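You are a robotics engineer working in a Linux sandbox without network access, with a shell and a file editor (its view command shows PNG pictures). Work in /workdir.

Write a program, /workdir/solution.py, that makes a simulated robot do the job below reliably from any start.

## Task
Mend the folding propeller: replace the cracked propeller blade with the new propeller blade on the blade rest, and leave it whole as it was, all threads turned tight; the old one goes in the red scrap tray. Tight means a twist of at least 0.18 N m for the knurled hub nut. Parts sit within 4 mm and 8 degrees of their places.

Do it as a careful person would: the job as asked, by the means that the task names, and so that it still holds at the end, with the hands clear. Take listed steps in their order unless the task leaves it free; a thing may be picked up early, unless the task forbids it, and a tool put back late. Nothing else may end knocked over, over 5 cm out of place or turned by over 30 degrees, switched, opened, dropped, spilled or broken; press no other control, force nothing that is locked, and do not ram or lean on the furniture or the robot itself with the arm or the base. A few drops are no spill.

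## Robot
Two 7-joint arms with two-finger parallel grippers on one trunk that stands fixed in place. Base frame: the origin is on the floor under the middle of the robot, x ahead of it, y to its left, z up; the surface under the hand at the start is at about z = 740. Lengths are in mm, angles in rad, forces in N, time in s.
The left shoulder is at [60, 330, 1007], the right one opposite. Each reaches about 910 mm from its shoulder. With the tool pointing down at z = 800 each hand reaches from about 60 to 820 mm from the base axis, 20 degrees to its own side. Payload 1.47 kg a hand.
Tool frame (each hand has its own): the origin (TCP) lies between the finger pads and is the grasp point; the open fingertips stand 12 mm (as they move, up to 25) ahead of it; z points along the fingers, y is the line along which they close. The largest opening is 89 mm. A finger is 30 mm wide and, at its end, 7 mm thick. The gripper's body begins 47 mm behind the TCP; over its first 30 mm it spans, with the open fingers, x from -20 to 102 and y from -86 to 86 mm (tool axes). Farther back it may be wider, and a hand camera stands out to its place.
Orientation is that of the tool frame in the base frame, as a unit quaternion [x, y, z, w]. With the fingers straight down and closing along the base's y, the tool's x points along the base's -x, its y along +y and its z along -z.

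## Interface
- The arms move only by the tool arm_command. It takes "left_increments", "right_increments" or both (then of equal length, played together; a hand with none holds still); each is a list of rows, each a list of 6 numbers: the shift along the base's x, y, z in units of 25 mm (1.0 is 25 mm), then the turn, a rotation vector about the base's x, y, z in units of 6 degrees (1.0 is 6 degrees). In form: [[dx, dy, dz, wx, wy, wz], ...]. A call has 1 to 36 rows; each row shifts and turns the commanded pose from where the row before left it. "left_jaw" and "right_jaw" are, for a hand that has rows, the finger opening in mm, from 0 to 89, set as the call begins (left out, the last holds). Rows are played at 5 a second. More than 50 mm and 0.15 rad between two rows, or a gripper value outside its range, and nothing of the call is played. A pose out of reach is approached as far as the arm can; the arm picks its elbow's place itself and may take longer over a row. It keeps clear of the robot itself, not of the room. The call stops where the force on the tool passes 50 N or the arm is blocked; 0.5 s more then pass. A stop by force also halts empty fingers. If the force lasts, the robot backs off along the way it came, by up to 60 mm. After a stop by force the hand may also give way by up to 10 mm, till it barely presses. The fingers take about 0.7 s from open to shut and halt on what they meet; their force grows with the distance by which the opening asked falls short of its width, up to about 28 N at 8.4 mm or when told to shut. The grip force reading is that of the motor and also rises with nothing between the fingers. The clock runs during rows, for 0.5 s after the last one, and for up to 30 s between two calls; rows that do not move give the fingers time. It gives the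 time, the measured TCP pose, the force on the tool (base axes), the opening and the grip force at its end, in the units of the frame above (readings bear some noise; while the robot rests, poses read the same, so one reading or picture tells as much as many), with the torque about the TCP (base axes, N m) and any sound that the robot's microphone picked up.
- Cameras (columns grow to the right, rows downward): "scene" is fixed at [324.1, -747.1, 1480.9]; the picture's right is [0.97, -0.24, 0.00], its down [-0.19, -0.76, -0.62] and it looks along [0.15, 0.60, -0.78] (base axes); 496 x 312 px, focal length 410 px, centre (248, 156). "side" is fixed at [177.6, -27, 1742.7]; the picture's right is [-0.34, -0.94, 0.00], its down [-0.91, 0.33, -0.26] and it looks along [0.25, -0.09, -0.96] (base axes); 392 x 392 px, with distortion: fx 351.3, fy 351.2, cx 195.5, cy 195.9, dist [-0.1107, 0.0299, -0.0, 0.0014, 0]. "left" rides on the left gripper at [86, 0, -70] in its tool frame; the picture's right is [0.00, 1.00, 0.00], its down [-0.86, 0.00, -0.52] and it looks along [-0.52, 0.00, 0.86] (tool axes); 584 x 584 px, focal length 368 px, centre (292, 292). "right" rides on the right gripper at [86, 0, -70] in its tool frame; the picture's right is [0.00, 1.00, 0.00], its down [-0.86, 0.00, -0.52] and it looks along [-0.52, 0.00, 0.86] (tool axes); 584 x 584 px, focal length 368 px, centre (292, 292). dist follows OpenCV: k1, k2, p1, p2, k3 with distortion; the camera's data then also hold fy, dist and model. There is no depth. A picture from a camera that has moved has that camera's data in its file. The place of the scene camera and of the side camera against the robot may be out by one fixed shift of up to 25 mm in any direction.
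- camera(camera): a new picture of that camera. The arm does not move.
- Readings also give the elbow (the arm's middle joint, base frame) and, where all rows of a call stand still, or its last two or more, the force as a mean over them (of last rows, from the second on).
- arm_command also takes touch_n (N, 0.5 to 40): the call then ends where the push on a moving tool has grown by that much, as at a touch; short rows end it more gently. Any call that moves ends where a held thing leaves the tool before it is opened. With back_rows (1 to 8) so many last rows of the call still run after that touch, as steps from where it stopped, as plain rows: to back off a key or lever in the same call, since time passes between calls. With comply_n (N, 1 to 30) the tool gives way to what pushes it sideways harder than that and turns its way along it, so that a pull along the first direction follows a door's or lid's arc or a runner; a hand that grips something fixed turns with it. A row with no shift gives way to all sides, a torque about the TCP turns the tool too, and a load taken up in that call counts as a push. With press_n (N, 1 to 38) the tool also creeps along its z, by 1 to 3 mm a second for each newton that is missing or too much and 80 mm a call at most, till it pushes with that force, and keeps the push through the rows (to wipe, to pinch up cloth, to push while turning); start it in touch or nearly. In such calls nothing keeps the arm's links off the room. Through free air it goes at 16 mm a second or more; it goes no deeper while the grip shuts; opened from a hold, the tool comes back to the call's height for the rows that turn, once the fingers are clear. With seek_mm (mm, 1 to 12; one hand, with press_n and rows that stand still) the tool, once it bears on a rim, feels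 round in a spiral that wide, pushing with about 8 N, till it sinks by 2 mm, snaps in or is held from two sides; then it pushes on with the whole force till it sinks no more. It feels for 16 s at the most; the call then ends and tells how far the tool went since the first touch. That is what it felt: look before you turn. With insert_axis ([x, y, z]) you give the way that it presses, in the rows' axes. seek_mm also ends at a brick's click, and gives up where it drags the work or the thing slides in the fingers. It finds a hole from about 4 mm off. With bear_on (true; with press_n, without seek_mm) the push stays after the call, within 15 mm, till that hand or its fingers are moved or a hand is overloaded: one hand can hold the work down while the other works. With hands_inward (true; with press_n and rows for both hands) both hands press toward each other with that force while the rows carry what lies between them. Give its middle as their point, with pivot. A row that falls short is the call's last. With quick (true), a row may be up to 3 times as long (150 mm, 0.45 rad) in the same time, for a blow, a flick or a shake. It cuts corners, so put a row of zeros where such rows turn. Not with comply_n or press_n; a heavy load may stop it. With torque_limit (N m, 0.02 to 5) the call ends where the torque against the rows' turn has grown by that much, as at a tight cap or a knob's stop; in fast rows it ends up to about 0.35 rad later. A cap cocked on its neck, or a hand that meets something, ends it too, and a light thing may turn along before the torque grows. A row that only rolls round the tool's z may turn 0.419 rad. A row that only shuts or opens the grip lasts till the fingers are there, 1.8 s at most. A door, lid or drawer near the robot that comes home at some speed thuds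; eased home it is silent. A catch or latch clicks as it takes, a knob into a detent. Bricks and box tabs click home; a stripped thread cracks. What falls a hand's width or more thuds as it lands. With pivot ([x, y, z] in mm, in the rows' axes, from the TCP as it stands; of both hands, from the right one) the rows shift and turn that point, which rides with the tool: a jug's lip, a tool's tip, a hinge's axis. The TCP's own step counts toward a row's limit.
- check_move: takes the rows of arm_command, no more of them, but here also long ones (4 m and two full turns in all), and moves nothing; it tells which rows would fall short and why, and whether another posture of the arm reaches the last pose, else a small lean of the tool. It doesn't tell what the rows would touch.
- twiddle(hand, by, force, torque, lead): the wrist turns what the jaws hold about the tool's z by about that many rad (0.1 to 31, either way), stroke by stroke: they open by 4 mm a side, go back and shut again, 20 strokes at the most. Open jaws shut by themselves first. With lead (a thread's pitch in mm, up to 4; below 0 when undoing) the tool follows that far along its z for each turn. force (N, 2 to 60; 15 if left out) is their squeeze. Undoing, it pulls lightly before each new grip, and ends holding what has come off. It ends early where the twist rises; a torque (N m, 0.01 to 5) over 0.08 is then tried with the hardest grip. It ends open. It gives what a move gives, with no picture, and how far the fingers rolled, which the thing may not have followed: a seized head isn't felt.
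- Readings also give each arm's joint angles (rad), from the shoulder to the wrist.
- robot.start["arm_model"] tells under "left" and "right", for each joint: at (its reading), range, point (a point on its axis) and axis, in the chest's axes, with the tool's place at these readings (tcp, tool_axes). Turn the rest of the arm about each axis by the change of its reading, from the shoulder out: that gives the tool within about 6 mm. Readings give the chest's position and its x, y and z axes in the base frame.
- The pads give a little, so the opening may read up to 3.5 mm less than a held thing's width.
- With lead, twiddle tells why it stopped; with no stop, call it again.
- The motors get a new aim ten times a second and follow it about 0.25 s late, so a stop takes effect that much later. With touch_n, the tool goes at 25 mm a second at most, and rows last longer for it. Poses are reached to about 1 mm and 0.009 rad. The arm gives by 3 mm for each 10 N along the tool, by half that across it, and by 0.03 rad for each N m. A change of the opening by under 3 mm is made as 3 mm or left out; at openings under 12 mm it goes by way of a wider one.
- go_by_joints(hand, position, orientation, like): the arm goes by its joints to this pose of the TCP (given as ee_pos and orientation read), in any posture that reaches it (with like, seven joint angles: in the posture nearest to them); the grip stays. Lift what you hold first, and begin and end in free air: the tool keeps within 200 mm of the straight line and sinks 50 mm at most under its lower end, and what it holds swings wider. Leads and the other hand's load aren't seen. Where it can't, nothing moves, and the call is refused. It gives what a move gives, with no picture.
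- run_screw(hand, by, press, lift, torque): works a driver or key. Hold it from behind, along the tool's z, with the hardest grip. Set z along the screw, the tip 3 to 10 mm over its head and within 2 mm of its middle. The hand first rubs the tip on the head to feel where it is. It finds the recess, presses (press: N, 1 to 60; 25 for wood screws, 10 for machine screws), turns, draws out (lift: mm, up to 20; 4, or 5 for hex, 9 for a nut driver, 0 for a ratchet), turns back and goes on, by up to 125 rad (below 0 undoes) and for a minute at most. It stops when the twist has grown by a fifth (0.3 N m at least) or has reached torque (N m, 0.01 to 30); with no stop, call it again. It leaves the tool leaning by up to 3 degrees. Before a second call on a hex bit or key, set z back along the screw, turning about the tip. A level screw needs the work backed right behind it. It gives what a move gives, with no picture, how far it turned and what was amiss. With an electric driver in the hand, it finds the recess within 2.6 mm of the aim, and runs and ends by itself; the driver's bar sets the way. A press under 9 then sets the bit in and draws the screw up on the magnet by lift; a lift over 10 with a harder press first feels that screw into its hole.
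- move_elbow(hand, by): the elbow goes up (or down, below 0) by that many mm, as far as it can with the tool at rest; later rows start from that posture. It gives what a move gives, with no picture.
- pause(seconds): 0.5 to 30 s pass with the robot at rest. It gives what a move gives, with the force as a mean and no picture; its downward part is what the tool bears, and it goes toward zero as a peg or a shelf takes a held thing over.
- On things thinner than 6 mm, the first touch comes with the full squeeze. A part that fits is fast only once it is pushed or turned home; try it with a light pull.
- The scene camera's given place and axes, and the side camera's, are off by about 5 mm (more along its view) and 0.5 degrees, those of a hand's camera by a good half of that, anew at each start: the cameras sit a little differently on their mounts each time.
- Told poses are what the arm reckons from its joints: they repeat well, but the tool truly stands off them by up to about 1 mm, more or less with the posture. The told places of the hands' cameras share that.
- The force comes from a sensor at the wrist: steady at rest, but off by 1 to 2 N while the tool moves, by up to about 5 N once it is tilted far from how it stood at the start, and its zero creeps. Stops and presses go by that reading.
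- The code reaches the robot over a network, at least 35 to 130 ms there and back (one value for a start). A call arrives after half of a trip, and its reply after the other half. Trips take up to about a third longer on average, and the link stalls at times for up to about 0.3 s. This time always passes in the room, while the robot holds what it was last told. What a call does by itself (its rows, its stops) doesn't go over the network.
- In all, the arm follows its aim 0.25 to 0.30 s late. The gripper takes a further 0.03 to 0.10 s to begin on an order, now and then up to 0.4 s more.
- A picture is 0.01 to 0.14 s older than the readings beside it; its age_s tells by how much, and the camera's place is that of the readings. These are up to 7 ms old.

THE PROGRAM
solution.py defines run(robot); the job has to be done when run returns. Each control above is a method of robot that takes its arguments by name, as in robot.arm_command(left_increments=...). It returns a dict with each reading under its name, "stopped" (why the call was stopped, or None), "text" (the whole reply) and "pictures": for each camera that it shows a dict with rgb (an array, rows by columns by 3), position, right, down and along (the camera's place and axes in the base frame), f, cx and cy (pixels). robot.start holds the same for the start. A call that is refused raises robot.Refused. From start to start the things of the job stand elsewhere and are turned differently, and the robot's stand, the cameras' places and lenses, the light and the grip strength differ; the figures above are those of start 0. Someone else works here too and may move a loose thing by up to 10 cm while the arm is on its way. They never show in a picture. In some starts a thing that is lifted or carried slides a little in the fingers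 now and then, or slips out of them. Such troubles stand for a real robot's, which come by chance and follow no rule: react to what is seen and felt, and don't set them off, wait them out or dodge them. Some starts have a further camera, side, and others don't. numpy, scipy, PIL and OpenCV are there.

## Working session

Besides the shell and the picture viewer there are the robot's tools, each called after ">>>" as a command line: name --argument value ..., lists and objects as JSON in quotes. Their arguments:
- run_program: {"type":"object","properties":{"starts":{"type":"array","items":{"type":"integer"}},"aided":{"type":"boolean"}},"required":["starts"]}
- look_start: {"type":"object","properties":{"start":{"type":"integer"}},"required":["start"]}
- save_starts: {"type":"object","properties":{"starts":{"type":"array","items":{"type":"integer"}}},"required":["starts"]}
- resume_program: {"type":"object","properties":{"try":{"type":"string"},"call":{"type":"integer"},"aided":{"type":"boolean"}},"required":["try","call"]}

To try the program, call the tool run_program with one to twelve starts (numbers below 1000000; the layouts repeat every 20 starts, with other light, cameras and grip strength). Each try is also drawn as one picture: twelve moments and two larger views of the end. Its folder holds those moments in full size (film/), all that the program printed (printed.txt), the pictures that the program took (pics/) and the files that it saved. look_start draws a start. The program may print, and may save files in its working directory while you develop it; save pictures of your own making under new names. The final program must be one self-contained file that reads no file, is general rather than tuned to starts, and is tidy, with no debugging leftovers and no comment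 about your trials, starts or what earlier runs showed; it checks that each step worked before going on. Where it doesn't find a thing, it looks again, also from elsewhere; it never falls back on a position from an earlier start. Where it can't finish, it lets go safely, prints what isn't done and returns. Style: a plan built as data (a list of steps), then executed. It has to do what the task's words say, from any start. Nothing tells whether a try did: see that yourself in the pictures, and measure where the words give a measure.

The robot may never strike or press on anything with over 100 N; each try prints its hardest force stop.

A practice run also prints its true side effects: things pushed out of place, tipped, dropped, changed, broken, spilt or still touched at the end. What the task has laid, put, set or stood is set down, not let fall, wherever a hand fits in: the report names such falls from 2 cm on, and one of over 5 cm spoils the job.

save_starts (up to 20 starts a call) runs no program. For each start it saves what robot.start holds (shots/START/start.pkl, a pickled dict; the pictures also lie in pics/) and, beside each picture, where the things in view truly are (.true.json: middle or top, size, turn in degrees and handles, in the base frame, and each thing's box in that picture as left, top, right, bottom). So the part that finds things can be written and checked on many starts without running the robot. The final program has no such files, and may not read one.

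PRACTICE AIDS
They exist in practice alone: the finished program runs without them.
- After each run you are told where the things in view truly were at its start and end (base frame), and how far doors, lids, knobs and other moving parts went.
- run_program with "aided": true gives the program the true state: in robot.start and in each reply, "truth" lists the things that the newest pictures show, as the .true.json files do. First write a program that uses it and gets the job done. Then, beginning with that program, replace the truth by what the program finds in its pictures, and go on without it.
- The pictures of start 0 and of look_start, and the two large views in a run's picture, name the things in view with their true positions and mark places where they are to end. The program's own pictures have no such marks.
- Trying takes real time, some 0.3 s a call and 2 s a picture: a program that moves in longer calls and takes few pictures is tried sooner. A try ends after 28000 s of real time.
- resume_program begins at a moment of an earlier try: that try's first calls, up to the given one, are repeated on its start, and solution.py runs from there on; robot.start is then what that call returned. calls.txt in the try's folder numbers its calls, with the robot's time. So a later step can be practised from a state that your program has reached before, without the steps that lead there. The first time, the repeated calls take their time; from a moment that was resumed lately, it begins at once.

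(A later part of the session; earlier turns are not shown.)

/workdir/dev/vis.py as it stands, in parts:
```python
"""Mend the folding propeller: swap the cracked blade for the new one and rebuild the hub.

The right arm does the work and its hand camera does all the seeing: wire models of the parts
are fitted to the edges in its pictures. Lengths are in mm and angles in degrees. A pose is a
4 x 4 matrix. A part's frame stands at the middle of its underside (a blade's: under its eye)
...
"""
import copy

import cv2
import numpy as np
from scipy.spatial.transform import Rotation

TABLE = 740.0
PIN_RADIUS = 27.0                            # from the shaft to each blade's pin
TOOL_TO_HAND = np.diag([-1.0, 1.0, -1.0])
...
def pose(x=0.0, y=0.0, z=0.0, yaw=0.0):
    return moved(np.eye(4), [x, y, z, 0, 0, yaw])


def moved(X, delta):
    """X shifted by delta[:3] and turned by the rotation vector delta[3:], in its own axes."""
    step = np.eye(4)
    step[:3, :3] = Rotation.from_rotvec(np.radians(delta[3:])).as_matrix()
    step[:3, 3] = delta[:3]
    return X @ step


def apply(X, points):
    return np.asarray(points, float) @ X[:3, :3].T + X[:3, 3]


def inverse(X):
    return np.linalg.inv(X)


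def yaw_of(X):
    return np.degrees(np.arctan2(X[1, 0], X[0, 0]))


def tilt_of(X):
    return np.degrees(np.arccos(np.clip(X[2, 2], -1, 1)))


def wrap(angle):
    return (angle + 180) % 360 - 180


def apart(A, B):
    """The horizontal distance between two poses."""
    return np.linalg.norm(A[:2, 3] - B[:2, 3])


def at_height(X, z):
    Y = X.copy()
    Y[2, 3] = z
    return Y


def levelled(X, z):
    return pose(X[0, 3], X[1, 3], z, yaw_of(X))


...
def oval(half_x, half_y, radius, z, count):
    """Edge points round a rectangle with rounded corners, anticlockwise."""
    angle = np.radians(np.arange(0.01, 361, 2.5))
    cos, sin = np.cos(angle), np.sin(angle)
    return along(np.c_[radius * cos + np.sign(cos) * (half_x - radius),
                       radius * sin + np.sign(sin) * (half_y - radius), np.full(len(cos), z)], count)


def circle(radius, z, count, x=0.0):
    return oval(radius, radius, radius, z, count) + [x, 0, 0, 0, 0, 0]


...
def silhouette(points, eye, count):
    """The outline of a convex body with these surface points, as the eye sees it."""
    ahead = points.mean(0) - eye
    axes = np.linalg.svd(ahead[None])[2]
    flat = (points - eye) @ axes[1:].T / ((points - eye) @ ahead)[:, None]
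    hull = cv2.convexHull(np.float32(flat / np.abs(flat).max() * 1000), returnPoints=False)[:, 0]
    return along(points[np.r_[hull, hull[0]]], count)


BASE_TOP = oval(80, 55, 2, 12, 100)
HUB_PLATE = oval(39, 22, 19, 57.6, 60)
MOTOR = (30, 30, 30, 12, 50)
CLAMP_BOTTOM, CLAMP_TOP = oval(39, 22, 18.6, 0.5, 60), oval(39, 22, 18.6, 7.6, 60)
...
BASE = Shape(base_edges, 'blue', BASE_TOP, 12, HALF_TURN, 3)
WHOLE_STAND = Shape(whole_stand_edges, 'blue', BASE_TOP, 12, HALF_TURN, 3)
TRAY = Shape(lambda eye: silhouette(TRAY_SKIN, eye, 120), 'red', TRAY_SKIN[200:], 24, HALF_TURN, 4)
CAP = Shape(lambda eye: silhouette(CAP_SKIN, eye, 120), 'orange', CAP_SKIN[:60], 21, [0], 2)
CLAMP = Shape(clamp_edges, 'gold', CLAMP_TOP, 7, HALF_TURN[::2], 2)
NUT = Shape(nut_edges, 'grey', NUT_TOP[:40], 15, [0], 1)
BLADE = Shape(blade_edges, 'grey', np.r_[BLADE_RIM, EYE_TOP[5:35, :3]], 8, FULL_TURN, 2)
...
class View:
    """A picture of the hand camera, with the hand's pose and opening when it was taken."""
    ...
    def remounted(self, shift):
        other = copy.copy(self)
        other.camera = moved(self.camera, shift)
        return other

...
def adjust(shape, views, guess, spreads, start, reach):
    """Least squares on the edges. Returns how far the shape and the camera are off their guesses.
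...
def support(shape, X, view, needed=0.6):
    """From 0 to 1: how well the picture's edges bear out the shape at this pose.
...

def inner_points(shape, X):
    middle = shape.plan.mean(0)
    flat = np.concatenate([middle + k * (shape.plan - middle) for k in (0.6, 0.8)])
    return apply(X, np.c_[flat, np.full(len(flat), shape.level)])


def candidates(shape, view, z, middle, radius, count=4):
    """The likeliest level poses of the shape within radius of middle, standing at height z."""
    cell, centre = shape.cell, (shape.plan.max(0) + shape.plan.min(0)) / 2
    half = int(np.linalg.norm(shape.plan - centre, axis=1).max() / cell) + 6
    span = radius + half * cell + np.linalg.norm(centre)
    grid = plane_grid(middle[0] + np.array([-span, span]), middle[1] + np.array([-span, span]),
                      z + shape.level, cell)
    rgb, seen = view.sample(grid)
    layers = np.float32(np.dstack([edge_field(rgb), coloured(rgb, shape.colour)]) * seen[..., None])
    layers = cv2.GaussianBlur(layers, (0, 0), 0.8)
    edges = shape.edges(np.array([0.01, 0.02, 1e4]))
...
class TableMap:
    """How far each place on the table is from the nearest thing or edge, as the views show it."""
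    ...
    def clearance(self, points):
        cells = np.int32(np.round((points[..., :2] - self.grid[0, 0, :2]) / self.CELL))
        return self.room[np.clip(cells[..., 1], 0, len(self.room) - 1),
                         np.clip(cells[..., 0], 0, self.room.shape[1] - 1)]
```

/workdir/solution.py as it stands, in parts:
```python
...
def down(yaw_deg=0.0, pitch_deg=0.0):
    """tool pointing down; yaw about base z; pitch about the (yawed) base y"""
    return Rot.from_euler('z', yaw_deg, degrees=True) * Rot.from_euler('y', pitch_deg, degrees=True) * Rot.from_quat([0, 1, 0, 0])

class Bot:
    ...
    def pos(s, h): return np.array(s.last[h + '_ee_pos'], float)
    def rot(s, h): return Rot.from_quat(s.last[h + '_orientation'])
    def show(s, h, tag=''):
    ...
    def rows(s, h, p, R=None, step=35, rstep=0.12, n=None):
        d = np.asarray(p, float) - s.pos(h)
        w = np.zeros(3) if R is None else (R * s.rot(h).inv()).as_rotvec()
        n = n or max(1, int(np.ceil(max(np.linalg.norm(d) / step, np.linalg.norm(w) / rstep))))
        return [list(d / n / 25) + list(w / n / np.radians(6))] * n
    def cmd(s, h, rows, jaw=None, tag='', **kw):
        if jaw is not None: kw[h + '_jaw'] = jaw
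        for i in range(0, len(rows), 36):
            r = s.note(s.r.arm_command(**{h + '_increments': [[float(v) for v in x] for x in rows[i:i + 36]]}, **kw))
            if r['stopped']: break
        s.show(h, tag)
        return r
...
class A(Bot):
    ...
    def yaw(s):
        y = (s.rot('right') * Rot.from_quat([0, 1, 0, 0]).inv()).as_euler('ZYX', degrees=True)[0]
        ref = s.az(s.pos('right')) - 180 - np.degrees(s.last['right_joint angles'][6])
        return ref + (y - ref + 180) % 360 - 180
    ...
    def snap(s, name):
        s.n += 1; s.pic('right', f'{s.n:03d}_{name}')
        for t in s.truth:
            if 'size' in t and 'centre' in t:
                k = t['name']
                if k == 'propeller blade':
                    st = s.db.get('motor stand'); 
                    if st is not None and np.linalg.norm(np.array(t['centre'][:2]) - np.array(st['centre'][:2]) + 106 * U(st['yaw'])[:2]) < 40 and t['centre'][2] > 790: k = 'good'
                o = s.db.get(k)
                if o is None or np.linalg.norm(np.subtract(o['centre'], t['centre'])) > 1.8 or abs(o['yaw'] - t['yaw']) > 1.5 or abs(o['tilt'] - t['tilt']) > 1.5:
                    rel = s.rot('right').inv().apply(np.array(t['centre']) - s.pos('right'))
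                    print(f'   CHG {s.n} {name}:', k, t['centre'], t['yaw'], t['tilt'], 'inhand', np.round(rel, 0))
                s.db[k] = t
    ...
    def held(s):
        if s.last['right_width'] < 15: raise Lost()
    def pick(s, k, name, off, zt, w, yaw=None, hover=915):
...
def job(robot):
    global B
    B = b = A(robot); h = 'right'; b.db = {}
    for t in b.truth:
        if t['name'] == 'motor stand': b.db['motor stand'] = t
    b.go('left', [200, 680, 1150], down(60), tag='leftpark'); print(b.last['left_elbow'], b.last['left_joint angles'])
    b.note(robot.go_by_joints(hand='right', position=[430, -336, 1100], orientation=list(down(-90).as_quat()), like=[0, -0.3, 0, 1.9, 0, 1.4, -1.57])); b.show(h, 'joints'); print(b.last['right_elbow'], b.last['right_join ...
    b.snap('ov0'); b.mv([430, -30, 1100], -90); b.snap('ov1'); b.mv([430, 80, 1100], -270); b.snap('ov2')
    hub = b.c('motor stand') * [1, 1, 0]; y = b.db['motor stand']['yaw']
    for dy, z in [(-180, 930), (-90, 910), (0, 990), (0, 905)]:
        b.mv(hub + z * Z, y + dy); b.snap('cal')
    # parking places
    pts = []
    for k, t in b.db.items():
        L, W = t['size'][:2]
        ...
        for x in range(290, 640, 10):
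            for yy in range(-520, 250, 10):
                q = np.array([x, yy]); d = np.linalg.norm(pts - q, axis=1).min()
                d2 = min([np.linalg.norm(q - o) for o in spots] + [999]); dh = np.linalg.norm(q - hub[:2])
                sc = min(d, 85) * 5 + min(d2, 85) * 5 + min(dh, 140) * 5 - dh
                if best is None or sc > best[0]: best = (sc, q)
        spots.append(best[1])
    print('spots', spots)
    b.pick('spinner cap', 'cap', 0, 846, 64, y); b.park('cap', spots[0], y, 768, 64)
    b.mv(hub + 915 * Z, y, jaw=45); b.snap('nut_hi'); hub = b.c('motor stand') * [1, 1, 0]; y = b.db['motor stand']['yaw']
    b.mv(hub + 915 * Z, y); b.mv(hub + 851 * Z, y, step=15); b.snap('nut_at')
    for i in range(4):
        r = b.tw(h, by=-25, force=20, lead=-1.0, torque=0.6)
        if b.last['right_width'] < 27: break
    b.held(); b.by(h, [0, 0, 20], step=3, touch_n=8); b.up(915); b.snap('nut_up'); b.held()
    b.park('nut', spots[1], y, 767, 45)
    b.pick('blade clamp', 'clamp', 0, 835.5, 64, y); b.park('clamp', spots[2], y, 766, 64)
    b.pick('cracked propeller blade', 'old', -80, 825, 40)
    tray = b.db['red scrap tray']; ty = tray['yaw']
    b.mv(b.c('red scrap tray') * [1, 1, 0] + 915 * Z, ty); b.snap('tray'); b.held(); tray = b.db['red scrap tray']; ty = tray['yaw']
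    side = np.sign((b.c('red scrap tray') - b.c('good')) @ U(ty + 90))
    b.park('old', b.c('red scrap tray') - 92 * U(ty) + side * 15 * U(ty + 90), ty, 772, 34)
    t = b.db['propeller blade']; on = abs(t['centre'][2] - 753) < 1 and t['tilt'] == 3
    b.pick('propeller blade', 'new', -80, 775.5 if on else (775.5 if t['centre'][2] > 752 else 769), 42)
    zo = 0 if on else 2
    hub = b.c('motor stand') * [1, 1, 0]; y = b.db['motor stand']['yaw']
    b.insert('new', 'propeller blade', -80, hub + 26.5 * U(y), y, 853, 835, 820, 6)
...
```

```bash
cd /workdir && python - <<'EOF'
import re
s=open('dev/vis.py').read()
s=s.replace("HUB_PLATE = oval(39, 22, 19, 57.6, 60)\n","")
s=s.replace("import copy\n\nimport cv2","import copy\nimport itertools\nfrom collections import namedtuple\nfrom dataclasses import dataclass\n\nimport cv2")
s=s.replace('''def levelled(X, z):
    return pose(X[0, 3], X[1, 3], z, yaw_of(X))
''','''def raised(X, by):
    return at_height(X, X[2, 3] + by)


def levelled(X):
    return pose(*X[:3, 3], yaw_of(X))


def offset(A, B):
    """The delta by which A has to be moved to become B."""
    step = inverse(A) @ B
    return np.r_[step[:3, 3], np.degrees(Rotation.from_matrix(step[:3, :3]).as_rotvec())]
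''')
s=s.replace('''def inner_points(shape, X):
    middle = shape.plan.mean(0)
    flat = np.concatenate([middle + k * (shape.plan - middle) for k in (0.6, 0.8)])
    return apply(X, np.c_[flat, np.full(len(flat), shape.level)])
''','''def flat(points, z):
    return np.c_[points[:, :2], np.full(len(points), z)]


def colour_share(shape, X, view):
    """How much of the shape's inside has its colour."""
    middle = shape.plan.mean(0)
    inside = np.concatenate([middle + k * (shape.plan - middle) for k in (0.6, 0.8)])
    return view.share(shape.colour, apply(X, flat(inside, shape.level)))
''')
s=s.replace('''    flat = (points - eye) @ axes[1:].T / ((points - eye) @ ahead)[:, None]
    hull = cv2.convexHull(np.float32(flat / np.abs(flat).max() * 1000), returnPoints=False)[:, 0]''','''    seen = (points - eye) @ axes[1:].T / ((points - eye) @ ahead)[:, None]
    hull = cv2.convexHull(np.float32(seen / np.abs(seen).max() * 1000), returnPoints=False)[:, 0]''')
s=s.replace('''def candidates(shape, view, z, middle, radius, count=4):
    """The likeliest level poses of the shape within radius of middle, standing at height z."""
''','''def candidates(shape, view, z, count=4):
    """The likeliest level poses of the shape round the hand, standing at height z."""
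    middle, radius = view.hand[:2, 3], 40 + 0.85 * (view.hand[2, 3] - TABLE)
''')
open('dev/vis.py','w').write(s)
EOF
cat > dev/ctl.py <<'EOF'


# ------------------------------------------------------------------------------------ arm

SHOULDER = np.array([60.0, -330.0])
CARRY = 915.0           # the hand's height on its way: what it holds then clears the hub
TURNING_X = 430.0       # on this line a held blade swings clear of the robot and the table's back
WRIST_GAP = 15          # the wrist cannot point the hand's x this nearly away from the shoulder
STILL = [0.0] * 6


class Trouble(Exception):
    """Something did not go as planned; the step may be tried again."""


def polar(H):
    """The distance and the bearing of a pose from the shoulder."""
    dx, dy = H[:2, 3] - SHOULDER
    return np.hypot(dx, dy), np.degrees(np.arctan2(dy, dx))


def reach_at(z):
    return 64 + np.sqrt(645 ** 2 - (z - 760) ** 2)


def workable(H):
    """Whether the hand can come down to this pose from its carrying height."""
    distance, bearing = polar(H)
    return 140 < distance < reach_at(CARRY) and abs(wrap(yaw_of(H) - bearing)) > WRIST_GAP


def within_reach(H):
    """The upright pose nearest to H that the hand can take."""
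    distance, bearing = polar(H)
    wrist = np.clip((yaw_of(H) - bearing) % 360, WRIST_GAP, 360 - WRIST_GAP)
    return pose(*SHOULDER, H[2, 3], bearing) @ pose(np.clip(distance, 200, reach_at(H[2, 3])), yaw=wrist)


def rows_between(start, end, step, turn=None):
    """Rows that go straight from start to end while the yaw changes by turn, or the short way."""
    if turn is None:
        turn = wrap(yaw_of(end) - yaw_of(start))
    shift = end[:3, 3] - start[:3, 3]
    lean, last_lean = (offset(levelled(H), H) for H in (start, end))
    count = int(max(np.linalg.norm(shift) / step, (abs(turn) + np.linalg.norm(last_lean - lean)) / 8)) + 1
    attitudes = Rotation.from_matrix(
        [moved(pose(yaw=yaw_of(start) + share * turn), lean + share * (last_lean - lean))[:3, :3]
         for share in np.linspace(0, 1, count + 1)])
    spins = np.degrees((attitudes[1:] * attitudes[:-1].inv()).as_rotvec())
    return np.c_[np.tile(shift / count / 25, (count, 1)), spins / 6].tolist() + [STILL]


class Arm:
    """The right arm with its fingers and its camera."""

    def __init__(self, robot):
        self.robot, self.reading = robot, dict(robot.start)
        self.aim = self.hand                         # the pose that the arm was last told
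        self.held = None                             # the part in the fingers
        self.mount, self.tint = np.zeros(6), None    # the camera's error of place, and its colour cast
        self.sounds = ''

    def pose_of(self, side):
        H = pose(*self.reading[side + '_ee_pos'])
        H[:3, :3] = Rotation.from_quat(self.reading[side + '_orientation']).as_matrix() @ TOOL_TO_HAND
        return H

    @property
    def hand(self):
        return self.pose_of('right')

    @property
    def opening(self):
        return self.reading['right_width']

    def call(self, control, **arguments):
        """Use one of the robot's controls. Returns why it stopped early, if it did."""
        try:
            reply = getattr(self.robot, control)(**arguments)
        except self.robot.Refused as refusal:
            raise Trouble(f'{control} was refused: {refusal}') from refusal
        self.reading.update(reply)
        self.sounds += ''.join(line for line in reply['text'].splitlines() if line.startswith('heard'))
        if self.held and self.opening < self.held.width - 6:
            part, self.held, self.aim = self.held, None, self.hand
            raise Trouble(f'the {part.name} slipped out of the fingers')
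        return reply.get('stopped') or ''

    def play(self, rows, side='right', **options):
        for first in range(0, len(rows), 36):
            stopped = self.call('arm_command', **{side + '_increments': rows[first:first + 36]}, **options)
            if stopped:
                return stopped
        return ''

    def swing_to(self, target, like):
        """Go to target by the joints, into the posture nearest to like."""
        orientation = Rotation.from_matrix(target[:3, :3] @ TOOL_TO_HAND).as_quat()
        self.call('go_by_joints', hand='right', position=target[:3, 3].tolist(),
                  orientation=orientation.tolist(), like=like)
        self.aim = self.hand

    def move(self, target, step=35, turn=None, opening=None):
        """Go straight to target through free air."""
        options = {} if opening is None else {'right_jaw': opening}
        stopped = self.play(rows_between(self.aim, target, step, turn), **options)
        miss = offset(target, self.hand)
        if stopped or np.abs(miss).max() > 4:
            self.aim = self.hand
            raise Trouble(f'the hand did not get where it was sent ({stopped or "it fell short"})')
        self.aim = moved(target, 0.3 * miss)

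    def feel(self, z, touch, step=5):
        """Go straight up or down to height z, but end at a push of touch N. Returns whether it did."""
        stopped = self.play(rows_between(self.aim, at_height(self.aim, z), step), touch_n=touch)
        self.aim = at_height(self.aim, self.hand[2, 3] if stopped else z)
        return bool(stopped)

    def rise(self, z):
        if self.aim[2, 3] < z - 1:
            self.move(at_height(self.aim, z), step=15)

    def turn_to(self, target):
        """The change of yaw that takes the hand to target without passing the wrist's limit."""
        here, there = polar(self.aim)[1], polar(target)[1]
        wrist = 180 - np.degrees(self.reading['right_joint angles'][6])
        wrist += wrap(yaw_of(self.aim) - here - wrist)
        return (yaw_of(target) - there) % 360 - wrist + there - here

    def travel(self, target, opening=None):
        """Go to target: up, across, and feeling the way down."""
        z, turn = target[2, 3], self.turn_to(target)
        if apart(self.aim, target) < 10 and abs(turn) < 10:
            self.rise(z)
            height = self.aim[2, 3]
        else:
            self.rise(CARRY)
            height = max(CARRY, z)
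        if self.held and abs(turn) > 45:
            first, second = (within_reach(pose(TURNING_X, H[1, 3], CARRY, yaw_of(H))) for H in (self.aim, target))
            self.move(first, turn=wrap(yaw_of(first) - yaw_of(self.aim)))
            self.move(second, turn=self.turn_to(second))
            turn = self.turn_to(target)
        self.move(at_height(target, height), turn=turn, opening=opening)
        if z < height - 1 and self.feel(z, touch=10):
            raise Trouble('something is in the way of the hand')

    def set_opening(self, opening):
        self.play([STILL] * 3, right_jaw=opening)

    def twiddle(self, **arguments):
        stopped = self.call('twiddle', hand='right', **arguments)
        self.aim = self.hand
        return stopped

    def look(self):
        self.call('camera', camera='right')
        view = View(self.reading['pictures']['right'], self.hand, self.opening, self.mount, self.tint)
        self.tint = view.tint
        return view

    def look_from(self, target, opening=89):
        self.travel(target, None if self.held else opening)
        return self.look()


# ---------------------------------------------------------------------------------- parts

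BAND = np.array([[x, y, 7] for x in range(44, 55, 2) for y in range(-6, 7, 3)])   # red on the cracked blade
HUB_TOPS = np.r_[BASE_TOP, circle(45, 50, 40), oval(39, 22, 19, 78, 30), circle(4, 110, 4)][:, :3]
TRAY_RIM = oval(115, 45, 6, 30, 200)[:, :3]
TRAY_FLOOR = 4
BODY = (-102, 20, 86, 47)            # the gripper's body as a box: x from and to, half of y, its bottom


@dataclass(eq=False)
class Part:
    """A part of the propeller: how it is handled, and where it is."""
    name: str
    shape: Shape
    seat: np.ndarray                 # its place in the stand's frame
    height: float
    width: float                     # between the fingers
    depth: float                     # from the TCP down to its underside, when it is gripped
    entry: float                     # it first meets the hub this high over its seat
    home: float                      # once it is lower than this over its seat, it has gone on
    touch: float                     # the push with which it is put on, in N
    lying: tuple                     # how far it may be rolled, pitched and yawed where it lies
    swaying: tuple                   # the same in the fingers
    cracked: bool = False
    place: np.ndarray = None         # where it was last seen lying
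    grip: np.ndarray = None          # its pose in the hand's frame

    @property
    def opening(self):
        return self.width + 16

    @property
    def is_round(self):
        return len(self.shape.yaws) == 1

    def matches(self, view, X):
        """Whether what lies at X has this part's colours."""
        if self.shape is BLADE:
            return (view.share('red', apply(X, BAND)) > 0.4) == self.cracked
        return colour_share(self.shape, X, view) > 0.2

    def hand_for(self, place):
        """The hand's pose that puts the held part there, levelling it if it tilts only a little."""
        H = place @ inverse(self.grip)
        if tilt_of(H) > 8:
            H = levelled(H)
            H[:3, 3] = place[:3, 3] - H[:3, :3] @ self.grip[:3, 3]
        return H

    def boxes(self, held):
        """The room that the hand takes at this part, as boxes like BODY that reach upward."""
        boxes = [BODY, (-20, 20, self.opening / 2 + 33, 22), (-15, 15, self.opening / 2 + 13, -25)]
        if held:
            x, y, _ = apply(self.grip, flat(self.shape.plan, 0)).T
            boxes.append((x.min(), x.max(), np.abs(y).max(), -self.depth))
        return boxes


def blade(name, seat, cracked=False):
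    return Part(name, BLADE, seat, height=13, width=23, depth=26.5, entry=20, home=5, touch=6,
                lying=(7, 3, 4), swaying=(4, 3, 4), cracked=cracked)


def gap(H, boxes, points):
    """The least sideways distance from the points to the boxes of a hand at H."""
    x, y, z = apply(inverse(H), points).T
    return min(np.hypot(np.maximum(np.maximum(back - x, x - front), 0), np.maximum(np.abs(y) - half, 0))
               [z > bottom - 3].min(initial=1000) for back, front, half, bottom in boxes)


def outline(box):
    """Points round a box, seen from above."""
    back, front, half, _ = box
    return oval((front - back) / 2, half, 1, 0, 28)[:, :3] + [(front + back) / 2, 0, 0]


def turned_like(X, yaw):
    """X or X turned half round, whichever has its yaw nearer to the given one."""
    return X if abs(wrap(yaw_of(X) - yaw)) <= 90 else X @ pose(yaw=180)


# ------------------------------------------------------------------------------------ job

LEFT_HAND_ASIDE = pose(200, 680, 1150, 60)
ELBOW_UP = [0, -0.3, 0, 1.9, 0, 1.4, -1.57]
OVERVIEWS = [pose(430, -30, 1100, -90), pose(430, -336, 1100, -90), pose(430, 80, 1100, 90)]
OTHER_VIEWS = [pose(430, -230, 1100, 90), pose(480, -380, 1080, 180), pose(480, -120, 1080, 180),
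               pose(400, 130, 1080, 180)]
# The hand's poses in the stand's frame from which the stand and the camera's mount are measured.
STAND_VIEWS = [pose(0, 0, 260, 180), pose(0, 0, 190, 180), pose(0, 0, 170, -90),
               pose(-90, 0, 250), pose(30, 0, 250), pose(0, 0, 165)]
HOVER = 55              # the hand has a last look at a part from this high over its grip
OVER_HUB = 893.0        # the hand's height for a last look at the hub with a part in the fingers
SEEN = 0.64             # the support from which a thing counts as seen
# Where a part is tried on its seat, one place after the other.
POKES = [pose()] * 2 + [pose(yaw=a) @ pose(r, yaw=-a) for r, count in ((1.1, 6), (2.2, 10))
                        for a in np.arange(count) * 360 / count]


class Job:
    """What is known of the work place, and the actions that the plan is made of."""

    def __init__(self, robot):
        self.arm = Arm(robot)
        self.cap = Part('spinner cap', CAP, pose(z=78), height=47, width=44, depth=28, entry=21, home=3,
                        touch=3, lying=(0, 0, 0), swaying=(1, 3, 0))
        self.nut = Part('hub nut', NUT, pose(z=84), height=15, width=26, depth=27, entry=26, home=16,
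                        touch=4, lying=(0, 0, 0), swaying=(1, 3, 0))
        self.clamp = Part('blade clamp', CLAMP, pose(z=70), height=14, width=44, depth=26, entry=40, home=3,
                          touch=6, lying=(0, 0, 5), swaying=(1, 3, 1))
        self.old = blade('cracked blade', pose(PIN_RADIUS, 0, 58), cracked=True)
        self.new = blade('new blade', pose(PIN_RADIUS, 0, 58))
        self.other = blade('other blade', pose(-PIN_RADIUS, 0, 58, 180))
        self.parts = [self.cap, self.nut, self.clamp, self.old, self.other, self.new]
        self.stand = self.tray = self.table = None
        self.overviews = []
        self.used_spots = []

    # Finding things

    def search(self):
        """Views from over the hand's present place, then from all over the table."""
        here = at_height(levelled(self.arm.aim), 1020)
        for vantage in [here, here @ pose(yaw=180)] + OVERVIEWS + OTHER_VIEWS:
            yield self.arm.look_from(within_reach(vantage))

    def locate(self, name, shape, views, yaw):
        """Spot the stand or the tray in one of the views and measure its place from over it."""
        def spot(view):
            fits = [fit(shape, [view], X, [8, 8, 0, 0, 0, 4], rounds=0) for X in candidates(shape, view, TABLE)]
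            fits = [(X, score) for X, score in fits if score > 0.55 and colour_share(shape, X, view) > 0.35]
            return turned_like(max(fits, key=lambda f: f[1])[0], yaw) if fits else None

        for view in views:
            place = spot(view)
            if place is not None:
                place = spot(self.arm.look_from(within_reach(place @ pose(-40, 0, 300))))
            if place is not None:
                return place
        raise Trouble(f'the {name} is nowhere to be seen')

    def check_stand(self, view):
        """Make sure that the stand is where it was, or follow it. Returns how it has moved."""
        stand, score = fit(BASE, [view], self.stand, [3, 3, 0, 0, 0, 2], needed=0.4)
        if score < 0.45:
            stand = self.locate('motor stand', BASE, self.search(), yaw_of(self.stand))
        if np.abs(offset(self.stand, stand)).max() < 1.2:
            return np.eye(4)
        shift, self.stand = stand @ inverse(self.stand), stand
        for part in self.parts:
            if part.place is not None and not self.is_off(part):
                part.place = shift @ part.place
        return shift

    def sightings(self, part, view, lead=None):
        """Where the view shows the part: at the lead, else on its seat, else anywhere on the table."""
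        def borne_out(guesses, spread, needed):
            fits = [fit(part.shape, [view], X, np.r_[spread, part.lying], 2, needed) for X in guesses]
            return [X for X, score in sorted(fits, key=lambda f: -f[1])
                    if score > SEEN and part.matches(view, X)]

        seat = self.stand @ part.seat
        on_table = lead is not None and lead[2, 3] < TABLE + 40
        rest, spread = (8, [4, 4, 4]) if part.shape is BLADE else (0, [4, 4, 1.5])
        return ((on_table and borne_out([lead], spread, 0.4))
                or borne_out([seat], [0.2, 0.2, 3], 0.4)
                or borne_out(candidates(part.shape, view, TABLE + rest), spread, 0.6))

    def grip_pose(self, part, place):
        """The hand's pose for gripping the part at this place, turned to where it has room."""
        grip = raised(levelled(place), part.depth)
        grip[2, 3] = max(grip[2, 3], TABLE + 26)
        obstacles = self.obstacles(part)

        def merit(turn):
            H = grip @ pose(yaw=turn)
            room = 0 if place[2, 3] > TABLE + 40 else (
                min(gap(H, part.boxes(held=False), obstacles), 8)
                + 0.3 * min(self.table.clearance(apply(H, outline(BODY))).min(), 10))
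            suits_seat = part is self.new and workable(self.stand @ part.seat @ pose(yaw=turn))
            return room + 5 * suits_seat - 0.02 * abs(turn) + 100 * workable(H)

        return grip @ pose(yaw=max(range(-150, 181, 30) if part.is_round else (0, 180), key=merit))

    def look_closely(self, part, lead):
        """Look for the part from just over the lead. Returns whether the hand is now over the part."""
        for _ in range(3):
            view = self.arm.look_from(raised(self.grip_pose(part, lead), HOVER), part.opening)
            if lead[2, 3] > TABLE + 40:
                lead = self.check_stand(view) @ lead
            seen = self.sightings(part, view, lead)
            if not seen:
                return False
            part.place = lead = seen[0]
            if np.abs(offset(view.hand, raised(self.grip_pose(part, lead), HOVER))).max() < 8:
                return True
        return False

    def find(self, part):
        """Measure the part's place, searching for it if it is not where it was last seen."""
        if part.place is not None and self.look_closely(part, part.place):
            return
        for view in self.search():
            for lead in self.sightings(part, view):
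                nearer = self.arm.look_from(within_reach(at_height(self.grip_pose(part, lead), CARRY + 15)))
                seen = self.sightings(part, nearer, lead)
                if seen and self.look_closely(part, seen[0]):
                    return
        raise Trouble(f'the {part.name} is nowhere to be seen')

    def measure_grip(self, part, view):
        X, score = fit(part.shape, [view], view.hand @ part.grip, np.r_[3, 1, 3, part.swaying], 3, 0.45)
        if score < 0.5:
            raise Trouble(f'the {part.name} is not to be made out in the fingers')
        part.grip = inverse(view.hand) @ X

    def obstacles(self, but):
        """Points on top of all things whose places are known, but for one part."""
        tops = [apply(part.place, flat(part.shape.plan, part.height)) for part in self.parts
                if part is not but and part.place is not None]
        return np.concatenate(tops + [apply(self.stand, HUB_TOPS), apply(self.tray, TRAY_RIM)])

    # Where a part has got to

    def is_off(self, part):
        return part.place[2, 3] < TABLE + 40

    def is_on(self, part):
        x, y, z = offset(self.stand @ part.seat, part.place)[:3]
        snapped = self.arm.sounds.rfind('snap') > self.arm.sounds.rfind('pop')
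        return np.hypot(x, y) < 3 and z < part.home and (snapped or part is not self.cap)

    def is_in_tray(self, part):
        x, y, z = apply(inverse(self.tray) @ part.place, flat(part.shape.plan, 0)).T
        return np.abs(x).max() < 118 and np.abs(y).max() < 48 and z.mean() < 20

    # Handling parts

    def reach_for(self, part):
        """Bring the open fingers down round the part."""
        grip = self.grip_pose(part, part.place)
        self.arm.travel(raised(grip, HOVER), part.opening)
        if self.arm.feel(grip[2, 3], touch=8):
            if self.arm.aim[2, 3] > grip[2, 3] + 9:
                raise Trouble(f'the fingers met something over the {part.name}')
            self.arm.move(raised(self.arm.aim, 1.5))

    def let_go(self, part):
        self.arm.held = None
        self.arm.set_opening(part.opening)

    def take(self, part):
        """Grip the part, lift it, and see how it sits in the fingers."""
        arm = self.arm
        self.reach_for(part)
        part.grip = inverse(arm.hand) @ part.place
        part.grip[1, 3] = 0
        if part.is_round:
            part.grip[:3, :3] = np.eye(3)
        if part is self.nut and not self.is_off(part):
            self.spin_nut(lambda stopped: arm.opening < part.width + 4, by=-25, lead=-1.0, force=20, torque=0.6)
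        else:
            arm.set_opening(0)
        if abs(arm.opening - part.width) > 4:
            self.let_go(part)
            raise Trouble(f'the fingers did not close on the {part.name}')
        arm.held = part
        if arm.feel(arm.aim[2, 3] + part.entry + 4, touch=30 if part is self.cap else 15, step=3):
            self.let_go(part)
            raise Trouble(f'the {part.name} is stuck')
        arm.rise(CARRY)
        self.measure_grip(part, arm.look())

    def spin_nut(self, finished, **how):
        """Turn the nut with the fingers, kept upright on the shaft, until finished says so."""
        arm, lowest = self.arm, self.stand @ raised(self.nut.seat, self.nut.depth)
        for _ in range(8):
            if finished(arm.twiddle(**how)):
                return
            self.let_go(self.nut)
            arm.move(pose(*lowest[:2, 3], max(arm.aim[2, 3], lowest[2, 3]), yaw_of(arm.aim)))
        raise Trouble('the hub nut turns without getting anywhere')

    def lay(self, part, place):
        """Set the held part down and let go of it."""
        arm, target = self.arm, part.hand_for(place)
        arm.travel(raised(target, 20))
        arm.feel(target[2, 3] - 8, touch=3, step=2)
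        if arm.hand[2, 3] > target[2, 3] + 11:
            raise Trouble(f'something lies where the {part.name} was to go')
        part.place = at_height(levelled(arm.hand @ part.grip), place[2, 3])
        self.let_go(part)

    def set_aside(self, part):
        """Lay the held part on bare table, near by and with room for the hand."""
        spots, boxes = self.table.grid[::3, ::3].reshape(-1, 3), part.boxes(held=True)
        low, high = np.concatenate([outline(box) for box in boxes[2:]]), outline(BODY)
        options = []
        for turn in range(-150, 181, 30):
            H = pose(yaw=yaw_of(self.stand) + turn)
            room, headroom = (self.table.clearance(spots[:, None] + apply(H, p)).min(1) for p in (low, high))
            merit = (5 * np.minimum(room, 40) + 8 * np.minimum(headroom, 12)
                     - 0.2 * np.linalg.norm(spots[:, :2] - self.arm.aim[:2, 3], axis=1)
                     - 0.1 * abs(wrap(yaw_of(H) - yaw_of(self.arm.aim))))
            options += [(merit[k], *spots[k], yaw_of(H)) for k in np.flatnonzero(room > 12)]
        obstacles = np.vstack([self.obstacles(part)] + self.used_spots)
        for _, *spot in sorted(options, reverse=True):
            H = raised(pose(*spot), part.depth)
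            if workable(H) and gap(H, boxes, obstacles) > 25:
                self.used_spots.append(spot[:3])
                return self.lay(part, at_height(levelled(H @ part.grip), TABLE))
        raise Trouble(f'there is no room on the table for the {part.name}')

    def tray_spot(self, part):
        """The place in the tray at which the blade and the hand have most room."""
        places = [self.tray @ pose(0, y, TRAY_FLOOR, way + yaw) @ pose(x) for way in (0, 180)
                  for yaw in (-8, -4, 0, 4, 8) for x in (-88, -78, -68) for y in range(-16, 17, 4)]
        obstacles, boxes = self.obstacles(part), part.boxes(held=True)

        def merit(place):
            H = levelled(part.hand_for(place))
            return min(gap(H, boxes, obstacles), 12) - 0.02 * abs(self.arm.turn_to(H)) + 100 * workable(H)

        return max(places, key=merit)

    def scrap(self, part):
        """Lay the held blade in the tray."""
        view = self.arm.look_from(at_height(part.hand_for(self.tray_spot(part)), CARRY))
        tray, score = fit(TRAY, [view], self.tray, [2, 2, 0, 0, 0, 1], rounds=0, needed=0.3)
        self.tray = tray if score > SEEN else self.locate('scrap tray', TRAY, self.search(), yaw_of(tray))
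        self.measure_grip(part, view)
        self.lay(part, self.tray_spot(part))

    def seat_for(self, part):
        """The held part's seat, turned so that the hand can get there."""
        if tilt_of(part.grip) > 8 or part.grip[2, 3] < -part.depth - 9:
            raise Trouble(f'the {part.name} sits badly in the fingers')
        for turn in (0,) if part.shape is BLADE else (0, 180):
            seat = self.stand @ part.seat @ pose(yaw=turn)
            if workable(part.hand_for(seat)):
                return seat
        raise Trouble(f'the {part.name} cannot be put on the way it is held')

    def put_on(self, part):
        """Lower the held part gently on to its seat, trying all round it until it goes on."""
        arm = self.arm
        for poke in POKES:
            view = arm.look_from(at_height(part.hand_for(self.seat_for(part)), OVER_HUB))
            self.measure_grip(part, view)
            self.check_stand(view)
            target = part.hand_for(self.seat_for(part) @ poke)
            z = target[2, 3]
            arm.travel(at_height(target, OVER_HUB))
            if not arm.feel(z + part.entry + 4, touch=8):
                arm.feel(z - 4, part.touch, step=1.5)
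            if arm.hand[2, 3] < z + part.home:
                part.place = self.stand @ part.seat
                for push in (18, 30) if part is self.cap else ():
                    if not self.is_on(part):
                        arm.feel(z - 10, push, step=1)
                return self.let_go(part)
        raise Trouble(f'the {part.name} does not go on')

    # The steps

    def get_ready(self):
        left = self.arm.pose_of('left')
        if self.arm.play(rows_between(left, LEFT_HAND_ASIDE, 35), side='left'):
            raise Trouble('the left arm did not get out of the way')
        self.arm.swing_to(OVERVIEWS[1], ELBOW_UP)

    def measure_stand(self):
        """Find the stand, then measure its place together with the camera's, and see which blade is cracked."""
        arm = self.arm
        arm.mount = np.zeros(6)
        self.overviews = [arm.look_from(vantage) for vantage in OVERVIEWS]
        guess = self.locate('motor stand', WHOLE_STAND, itertools.chain(self.overviews, self.search()), 90)
        guess = turned_like(guess, -90)
        views = [arm.look_from(within_reach(guess @ vantage)) for vantage in STAND_VIEWS]
        far = [view for view in views if view.hand[2, 3] > 960]
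        delta = np.zeros(12)
        for some, reach in ((far, 16), (views, 10), (views + self.overviews, 4)):
            delta = adjust(WHOLE_STAND, some, guess, [5, 5, 0, 0, 0, 3, 3, 3, 3, 0.25, 0.25, 0.25], delta, reach)
        stand, arm.mount = moved(guess, delta[:6]), delta[6:]
        views, self.overviews = ([view.remounted(arm.mount) for view in some] for some in (views, self.overviews))
        if np.mean([support(WHOLE_STAND, stand, view) for view in views]) < 0.55:
            raise Trouble('the views of the stand do not agree')
        sides = [stand, stand @ pose(yaw=180)]
        red = [np.mean([view.share('red', apply(X @ self.old.seat, BAND)) for view in views]) for X in sides]
        if abs(red[0] - red[1]) < 0.2:
            raise Trouble('it is not clear which blade is cracked')
        self.stand = sides[np.argmax(red)]
        for part in self.parts:
            part.place = None if part is self.new else self.stand @ part.seat

    def survey(self):
        """Map the bare table, and find the tray and, if it shows, the new blade."""
        self.table = TableMap(self.overviews)
        self.tray = self.locate('scrap tray', TRAY, itertools.chain(self.overviews[::-1], self.search()), -90)

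    def bring(self, part, deliver, arrived):
        """Take the part from wherever it is, deliver it, and see that it has arrived."""
        self.find(part)
        if not arrived(part):
            self.take(part)
            deliver(part)
            self.find(part)
            if not arrived(part):
                raise Trouble(f'the {part.name} is not where it should be')

    def straighten(self, part):
        """Turn a blade on its pin till it points straight out."""
        for _ in range(3):
            self.bring(part, self.put_on, self.is_on)
            error = offset(self.stand @ part.seat, part.place)[5]
            if abs(error) < 3.5:
                return
            self.reach_for(part)
            self.arm.set_opening(0)
            try:
                self.arm.move(self.arm.aim @ pose(yaw=-error))
            finally:
                self.let_go(part)
            part.place = self.stand @ part.seat
        raise Trouble(f'the {part.name} does not stay straight')

    def tighten(self, nut):
        self.bring(nut, self.put_on, self.is_on)
        self.reach_for(nut)
        self.spin_nut(lambda stopped: 'rose to the torque' in stopped, by=25, lead=1.0, force=15, torque=0.3)
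        self.let_go(nut)
        nut.place = self.stand @ nut.seat
        self.find(nut)
        if np.abs(offset(self.stand @ nut.seat, nut.place)[:3]).max() > 2.5:
            raise Trouble('the hub nut is tight, but not down on the clamp')

    def free_hand(self):
        if self.arm.held:
            self.set_aside(self.arm.held)

    def withdraw(self):
        self.free_hand()
        self.arm.rise(CARRY)
        self.arm.move(within_reach(at_height(self.arm.aim, max(self.arm.aim[2, 3], 1000))), opening=89)


# ----------------------------------------------------------------------------------- plan

Step = namedtuple('Step', 'words action arguments', defaults=[()])
ATTEMPTS = 5


def make_plan(job):
    aside, scrapped, on_hub = (job.set_aside, job.is_off), (job.scrap, job.is_in_tray), (job.put_on, job.is_on)
    return [
        Step('get the arms ready', job.get_ready),
        Step('find the propeller', job.measure_stand),
        Step('look the table over', job.survey),
        Step('pull off the spinner cap', job.bring, (job.cap, *aside)),
        Step('undo the hub nut', job.bring, (job.nut, *aside)),
        Step('lift off the blade clamp', job.bring, (job.clamp, *aside)),
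        Step('put the cracked blade in the scrap tray', job.bring, (job.old, *scrapped)),
        Step('put the new blade on its pin', job.bring, (job.new, *on_hub)),
        Step('set the new blade straight', job.straighten, (job.new,)),
        Step('set the other blade straight', job.straighten, (job.other,)),
        Step('put the blade clamp back', job.bring, (job.clamp, *on_hub)),
        Step('put the hub nut back and tighten it', job.tighten, (job.nut,)),
        Step('snap the spinner cap back on', job.bring, (job.cap, *on_hub)),
        Step('take the hand clear', job.withdraw),
    ]


def carry_out(job, step):
    """Try a step, each time with an empty hand, until it works. Returns whether it did."""
    for _ in range(ATTEMPTS):
        try:
            job.free_hand()
            step.action(*step.arguments)
            return True
        except Trouble as trouble:
            print(f'While trying to {step.words}: {trouble}.')
    return False


def run(robot):
    job = Job(robot)
    plan = make_plan(job)
    for number, step in enumerate(plan):
        if not carry_out(job, step):
            carry_out(job, plan[-1])
            print('Not done: ' + '; '.join(left.words for left in plan[number:-1] or [step]) + '.')
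            return
    print('The propeller is mended, and the cracked blade is in the scrap tray.')
EOF
cat > dev/hook.py <<'EOF'


# ---- development logging
import pickle as _pk, sys as _sys, time as _time, builtins as _b, traceback as _tb
_LOG = open('log.txt', 'w'); np.set_printoptions(precision=2, suppress=True, linewidth=200)
def _log(*a): _LOG.write(' '.join(str(x) for x in a) + '\n'); _LOG.flush()
def print(*a): _log('PRINT', *a); _b.print(*a)
def _e6(X): return np.r_[X[:3, 3], Rotation.from_matrix(X[:3, :3]).as_euler('ZYX', degrees=True)[::-1]].round(1)
_N = {id(v): k for k, v in list(globals().items()) if isinstance(v, Shape)}
_S = dict(n=0, pic=0, truth=None)
_call = Arm.call
def _c(self, control, **a):
    _S['n'] += 1; self.reading['stopped'] = None
    try: return _call(self, control, **a)
    finally:
        r = self.reading; f = _sys._getframe(1); names = []
        while f and f.f_code.co_name != 'carry_out':
            if not f.f_code.co_name.startswith('_') and f.f_code.co_name != 'play': names.append(f.f_code.co_name)
            f = f.f_back
        known = ('t:', 'left_', 'right_', 'chest', 'left joints', 'right joints', 'stops so', 'stopped', 'truth')
        extra = ' | '.join(l for l in r['text'].split('\n') if l and not l.startswith(known))[:300] if control != 'camera' else ''
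        _log(f"{_S['n']:3d} {'<'.join(names[:4]):44s} t={r['t']:.0f} {_e6(self.hand)} F={r['right_contact_force']} w={r['right_width']} j7={np.degrees(r['right_joint angles'][6]):.0f}", (r.get('stopped') or '')[:130], extra)
Arm.call = _c
_look = Arm.look
def _l(self):
    v = _look(self); _S['pic'] += 1; v.n = _S['pic']; p = dict(self.reading['pictures']['right'])
    p.update(truth=self.reading.get('truth'), right_pos=self.reading['right_ee_pos'], right_quat=self.reading['right_orientation'], right_width=self.opening, mount=self.mount, tint=self.tint)
    _S['truth'] = p['truth']
    _pk.dump(p, open(f'v_{v.n:03d}.pkl', 'wb')); _log('    PIC', v.n); return v
Arm.look = _l
_fit = fit
def fit(shape, views, guess, spread, rounds=1, needed=0.6):
    X, s = _fit(shape, views, guess, spread, rounds, needed); who = _sys._getframe(1); nm = who.f_code.co_name
    _log(f'    FIT {_N[id(shape)]} {nm} pic{views[0].n} s={s:.2f} col={colour_share(shape, X, views[0]):.2f} X={_e6(X)} d={offset(guess, X).round(1)}'); return X, s
_mg = Job.measure_grip
def _m(self, part, view): _mg(self, part, view); _log('    GRIP', part.name, _e6(part.grip))
Job.measure_grip = _m
_co = carry_out
def carry_out(job, step):
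    t = _time.process_time(); _log('==', step.words); ok = _co(job, step)
    _log('== done', ok, f'cpu {_time.process_time() - t:.1f}', *(('mount', job.arm.mount, 'stand', _e6(job.stand)) if 'find the prop' in step.words and ok else ())); return ok
_run = run
def run(robot):
    try: _run(robot)
    except Exception: _log(_tb.format_exc()); raise
EOF
cat > dev/mk.sh <<'EOF'
#!/bin/bash
cd /workdir; if [ "$1" = final ]; then cat dev/vis.py dev/ctl.py > solution.py; else cat dev/vis.py dev/ctl.py dev/hook.py > solution.py; fi; python -m py_compile solution.py && wc -l solution.py; rm -rf __pycache__
EOF
chmod +x dev/mk.sh; dev/mk.sh; python -m pyflakes solution.py 2>&1 | head
```

```text
1153 solution.py
python3.13: No module named pyflakes
```

```bash
cd /workdir && python - <<'EOF'
s=open('dev/ctl.py').read()
s=s.replace("""        if part.place is not None and self.look_closely(part, part.place):
            return
        for view in self.search():
""","""        if part.place is not None and self.look_closely(part, part.place):
            return
        for view in itertools.chain(self.overviews if part.place is None else [], self.search()):
""")
s=s.replace('''"""Map the bare table, and find the tray and, if it shows, the new blade."""''','''"""Map the bare table and find the tray."""''')
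s=s.replace("""self.locate('motor stand', WHOLE_STAND, itertools.chain(self.overviews, self.search()), 90)""","""self.locate('motor stand', WHOLE_STAND, itertools.chain(self.overviews, self.search()), 90)""")
open('dev/ctl.py','w').write(s)
EOF
dev/mk.sh; wc -l dev/vis.py dev/ctl.py
```

```text
1153 solution.py
  449 dev/vis.py
  659 dev/ctl.py
 1108 total
```

>>> run_program --starts '[40,49]' --aided true

```text
start 40: the program ran to its end; ended at 651 s after 244 calls; force stops 0; side effects: none; picture: runs/014_start40/film.png
truly, at the start (base frame, mm): motor stand middle [456.0, -118.0, 795.0], turned -82.0 degrees; propeller blade middle [375.0, -393.0, 753.0], turned -88.0 degrees; propeller blade middle [441.0, -12.0, 804.0], turned 98.0 degrees; blade clamp middle [456.0, -118.0, 817.0], turned -82.0 degrees; spinner cap middle [456.0, -118.0, 842.0], turned -82.0 degrees; cracked propeller blade middle [470.0, -224.0, 804.0], turned -82.0 degrees; red scrap tray top [395.0, 152.0, 744.0], turned -78.0 degrees; red scrap tray middle [395.0, 152.0, 755.0], turned -78.0 degrees; blade rest middle [375.0, -398.0, 751.0], turned -88.0 degrees; leaflet middle [780.0, -247.0, 873.0], turned -90.0 degrees
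truly, at the end (base frame, mm): motor stand middle [456.0, -118.0, 795.0], turned -82.0 degrees; propeller blade middle [375.0, -393.0, 753.0], turned -88.0 degrees; propeller blade middle [441.0, -13.0, 804.0], turned 98.0 degrees; blade clamp middle [456.0, -118.0, 817.0], turned -82.0 degrees; knurled hub nut middle [580.0, 71.0, 747.0], turned 159.0 degrees; spinner cap middle [604.0, 13.0, 763.0], turned -73.0 degrees; cracked propeller blade middle [470.0, -224.0, 804.0], turned -82.0 degrees; red scrap tray top [395.0, 152.0, 744.0], turned -78.0 degrees; red scrap tray middle [395.0, 152.0, 755.0], turned -78.0 degrees
While trying to undo the hub nut: the hub nut is nowhere to be seen.
While trying to undo the hub nut: the hub nut is nowhere to be seen.
While trying to undo the hub nut: the hub nut is nowhere to be seen.
While trying to undo the hub nut: the hub nut is nowhere to be seen.
While trying to undo the hub nut: the hub nut is nowhere to be seen.
Not done: undo the hub nut; lift off the blade clamp; put the cracked blade in the scrap tray; put the new blade on its pin; set the new blade straight; set the other blade straight; put the blade clamp back; put the hub nut back and tighten it; snap the spinner cap back on.

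start 49: the program ran to its end; ended at 745 s after 243 calls; force stops 0; side effects: none; picture: runs/014_start49/film.png
truly, at the start (base frame, mm): motor stand middle [484.0, -220.0, 795.0], turned -91.0 degrees; propeller blade middle [346.0, -145.0, 749.0], turned 116.0 degrees; propeller blade middle [486.0, -114.0, 804.0], turned 89.0 degrees; blade clamp middle [484.0, -220.0, 817.0], turned -91.0 degrees; spinner cap middle [484.0, -220.0, 842.0], turned -91.0 degrees; cracked propeller blade middle [482.0, -327.0, 804.0], turned -91.0 degrees; red scrap tray top [321.0, 256.0, 744.0], turned -79.0 degrees; blade rest middle [333.0, -271.0, 751.0], turned -95.0 degrees; leaflet middle [717.0, -40.0, 873.0], turned -91.0 degrees; red scrap tray middle [321.0, 256.0, 755.0], turned -79.0 degrees
truly, at the end (base frame, mm): motor stand middle [484.0, -220.0, 795.0], turned -91.0 degrees; propeller blade middle [482.0, -327.0, 804.0], turned -91.0 degrees; propeller blade middle [485.0, -114.0, 804.0], turned 89.0 degrees; blade clamp middle [484.0, -220.0, 817.0], turned -91.0 degrees; spinner cap middle [484.0, -220.0, 842.0], turned -92.0 degrees; cracked propeller blade middle [321.0, 257.0, 748.0], turned 101.0 degrees; red scrap tray top [321.0, 256.0, 744.0], turned -79.0 degrees; blade rest middle [333.0, -271.0, 751.0], turned -95.0 degrees; leaflet middle [717.0, -40.0, 873.0], turned -91.0 degrees
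While trying to put the new blade on its pin: the new blade sits badly in the fingers.
The propeller is mended, and the cracked blade is in the scrap tray.
```

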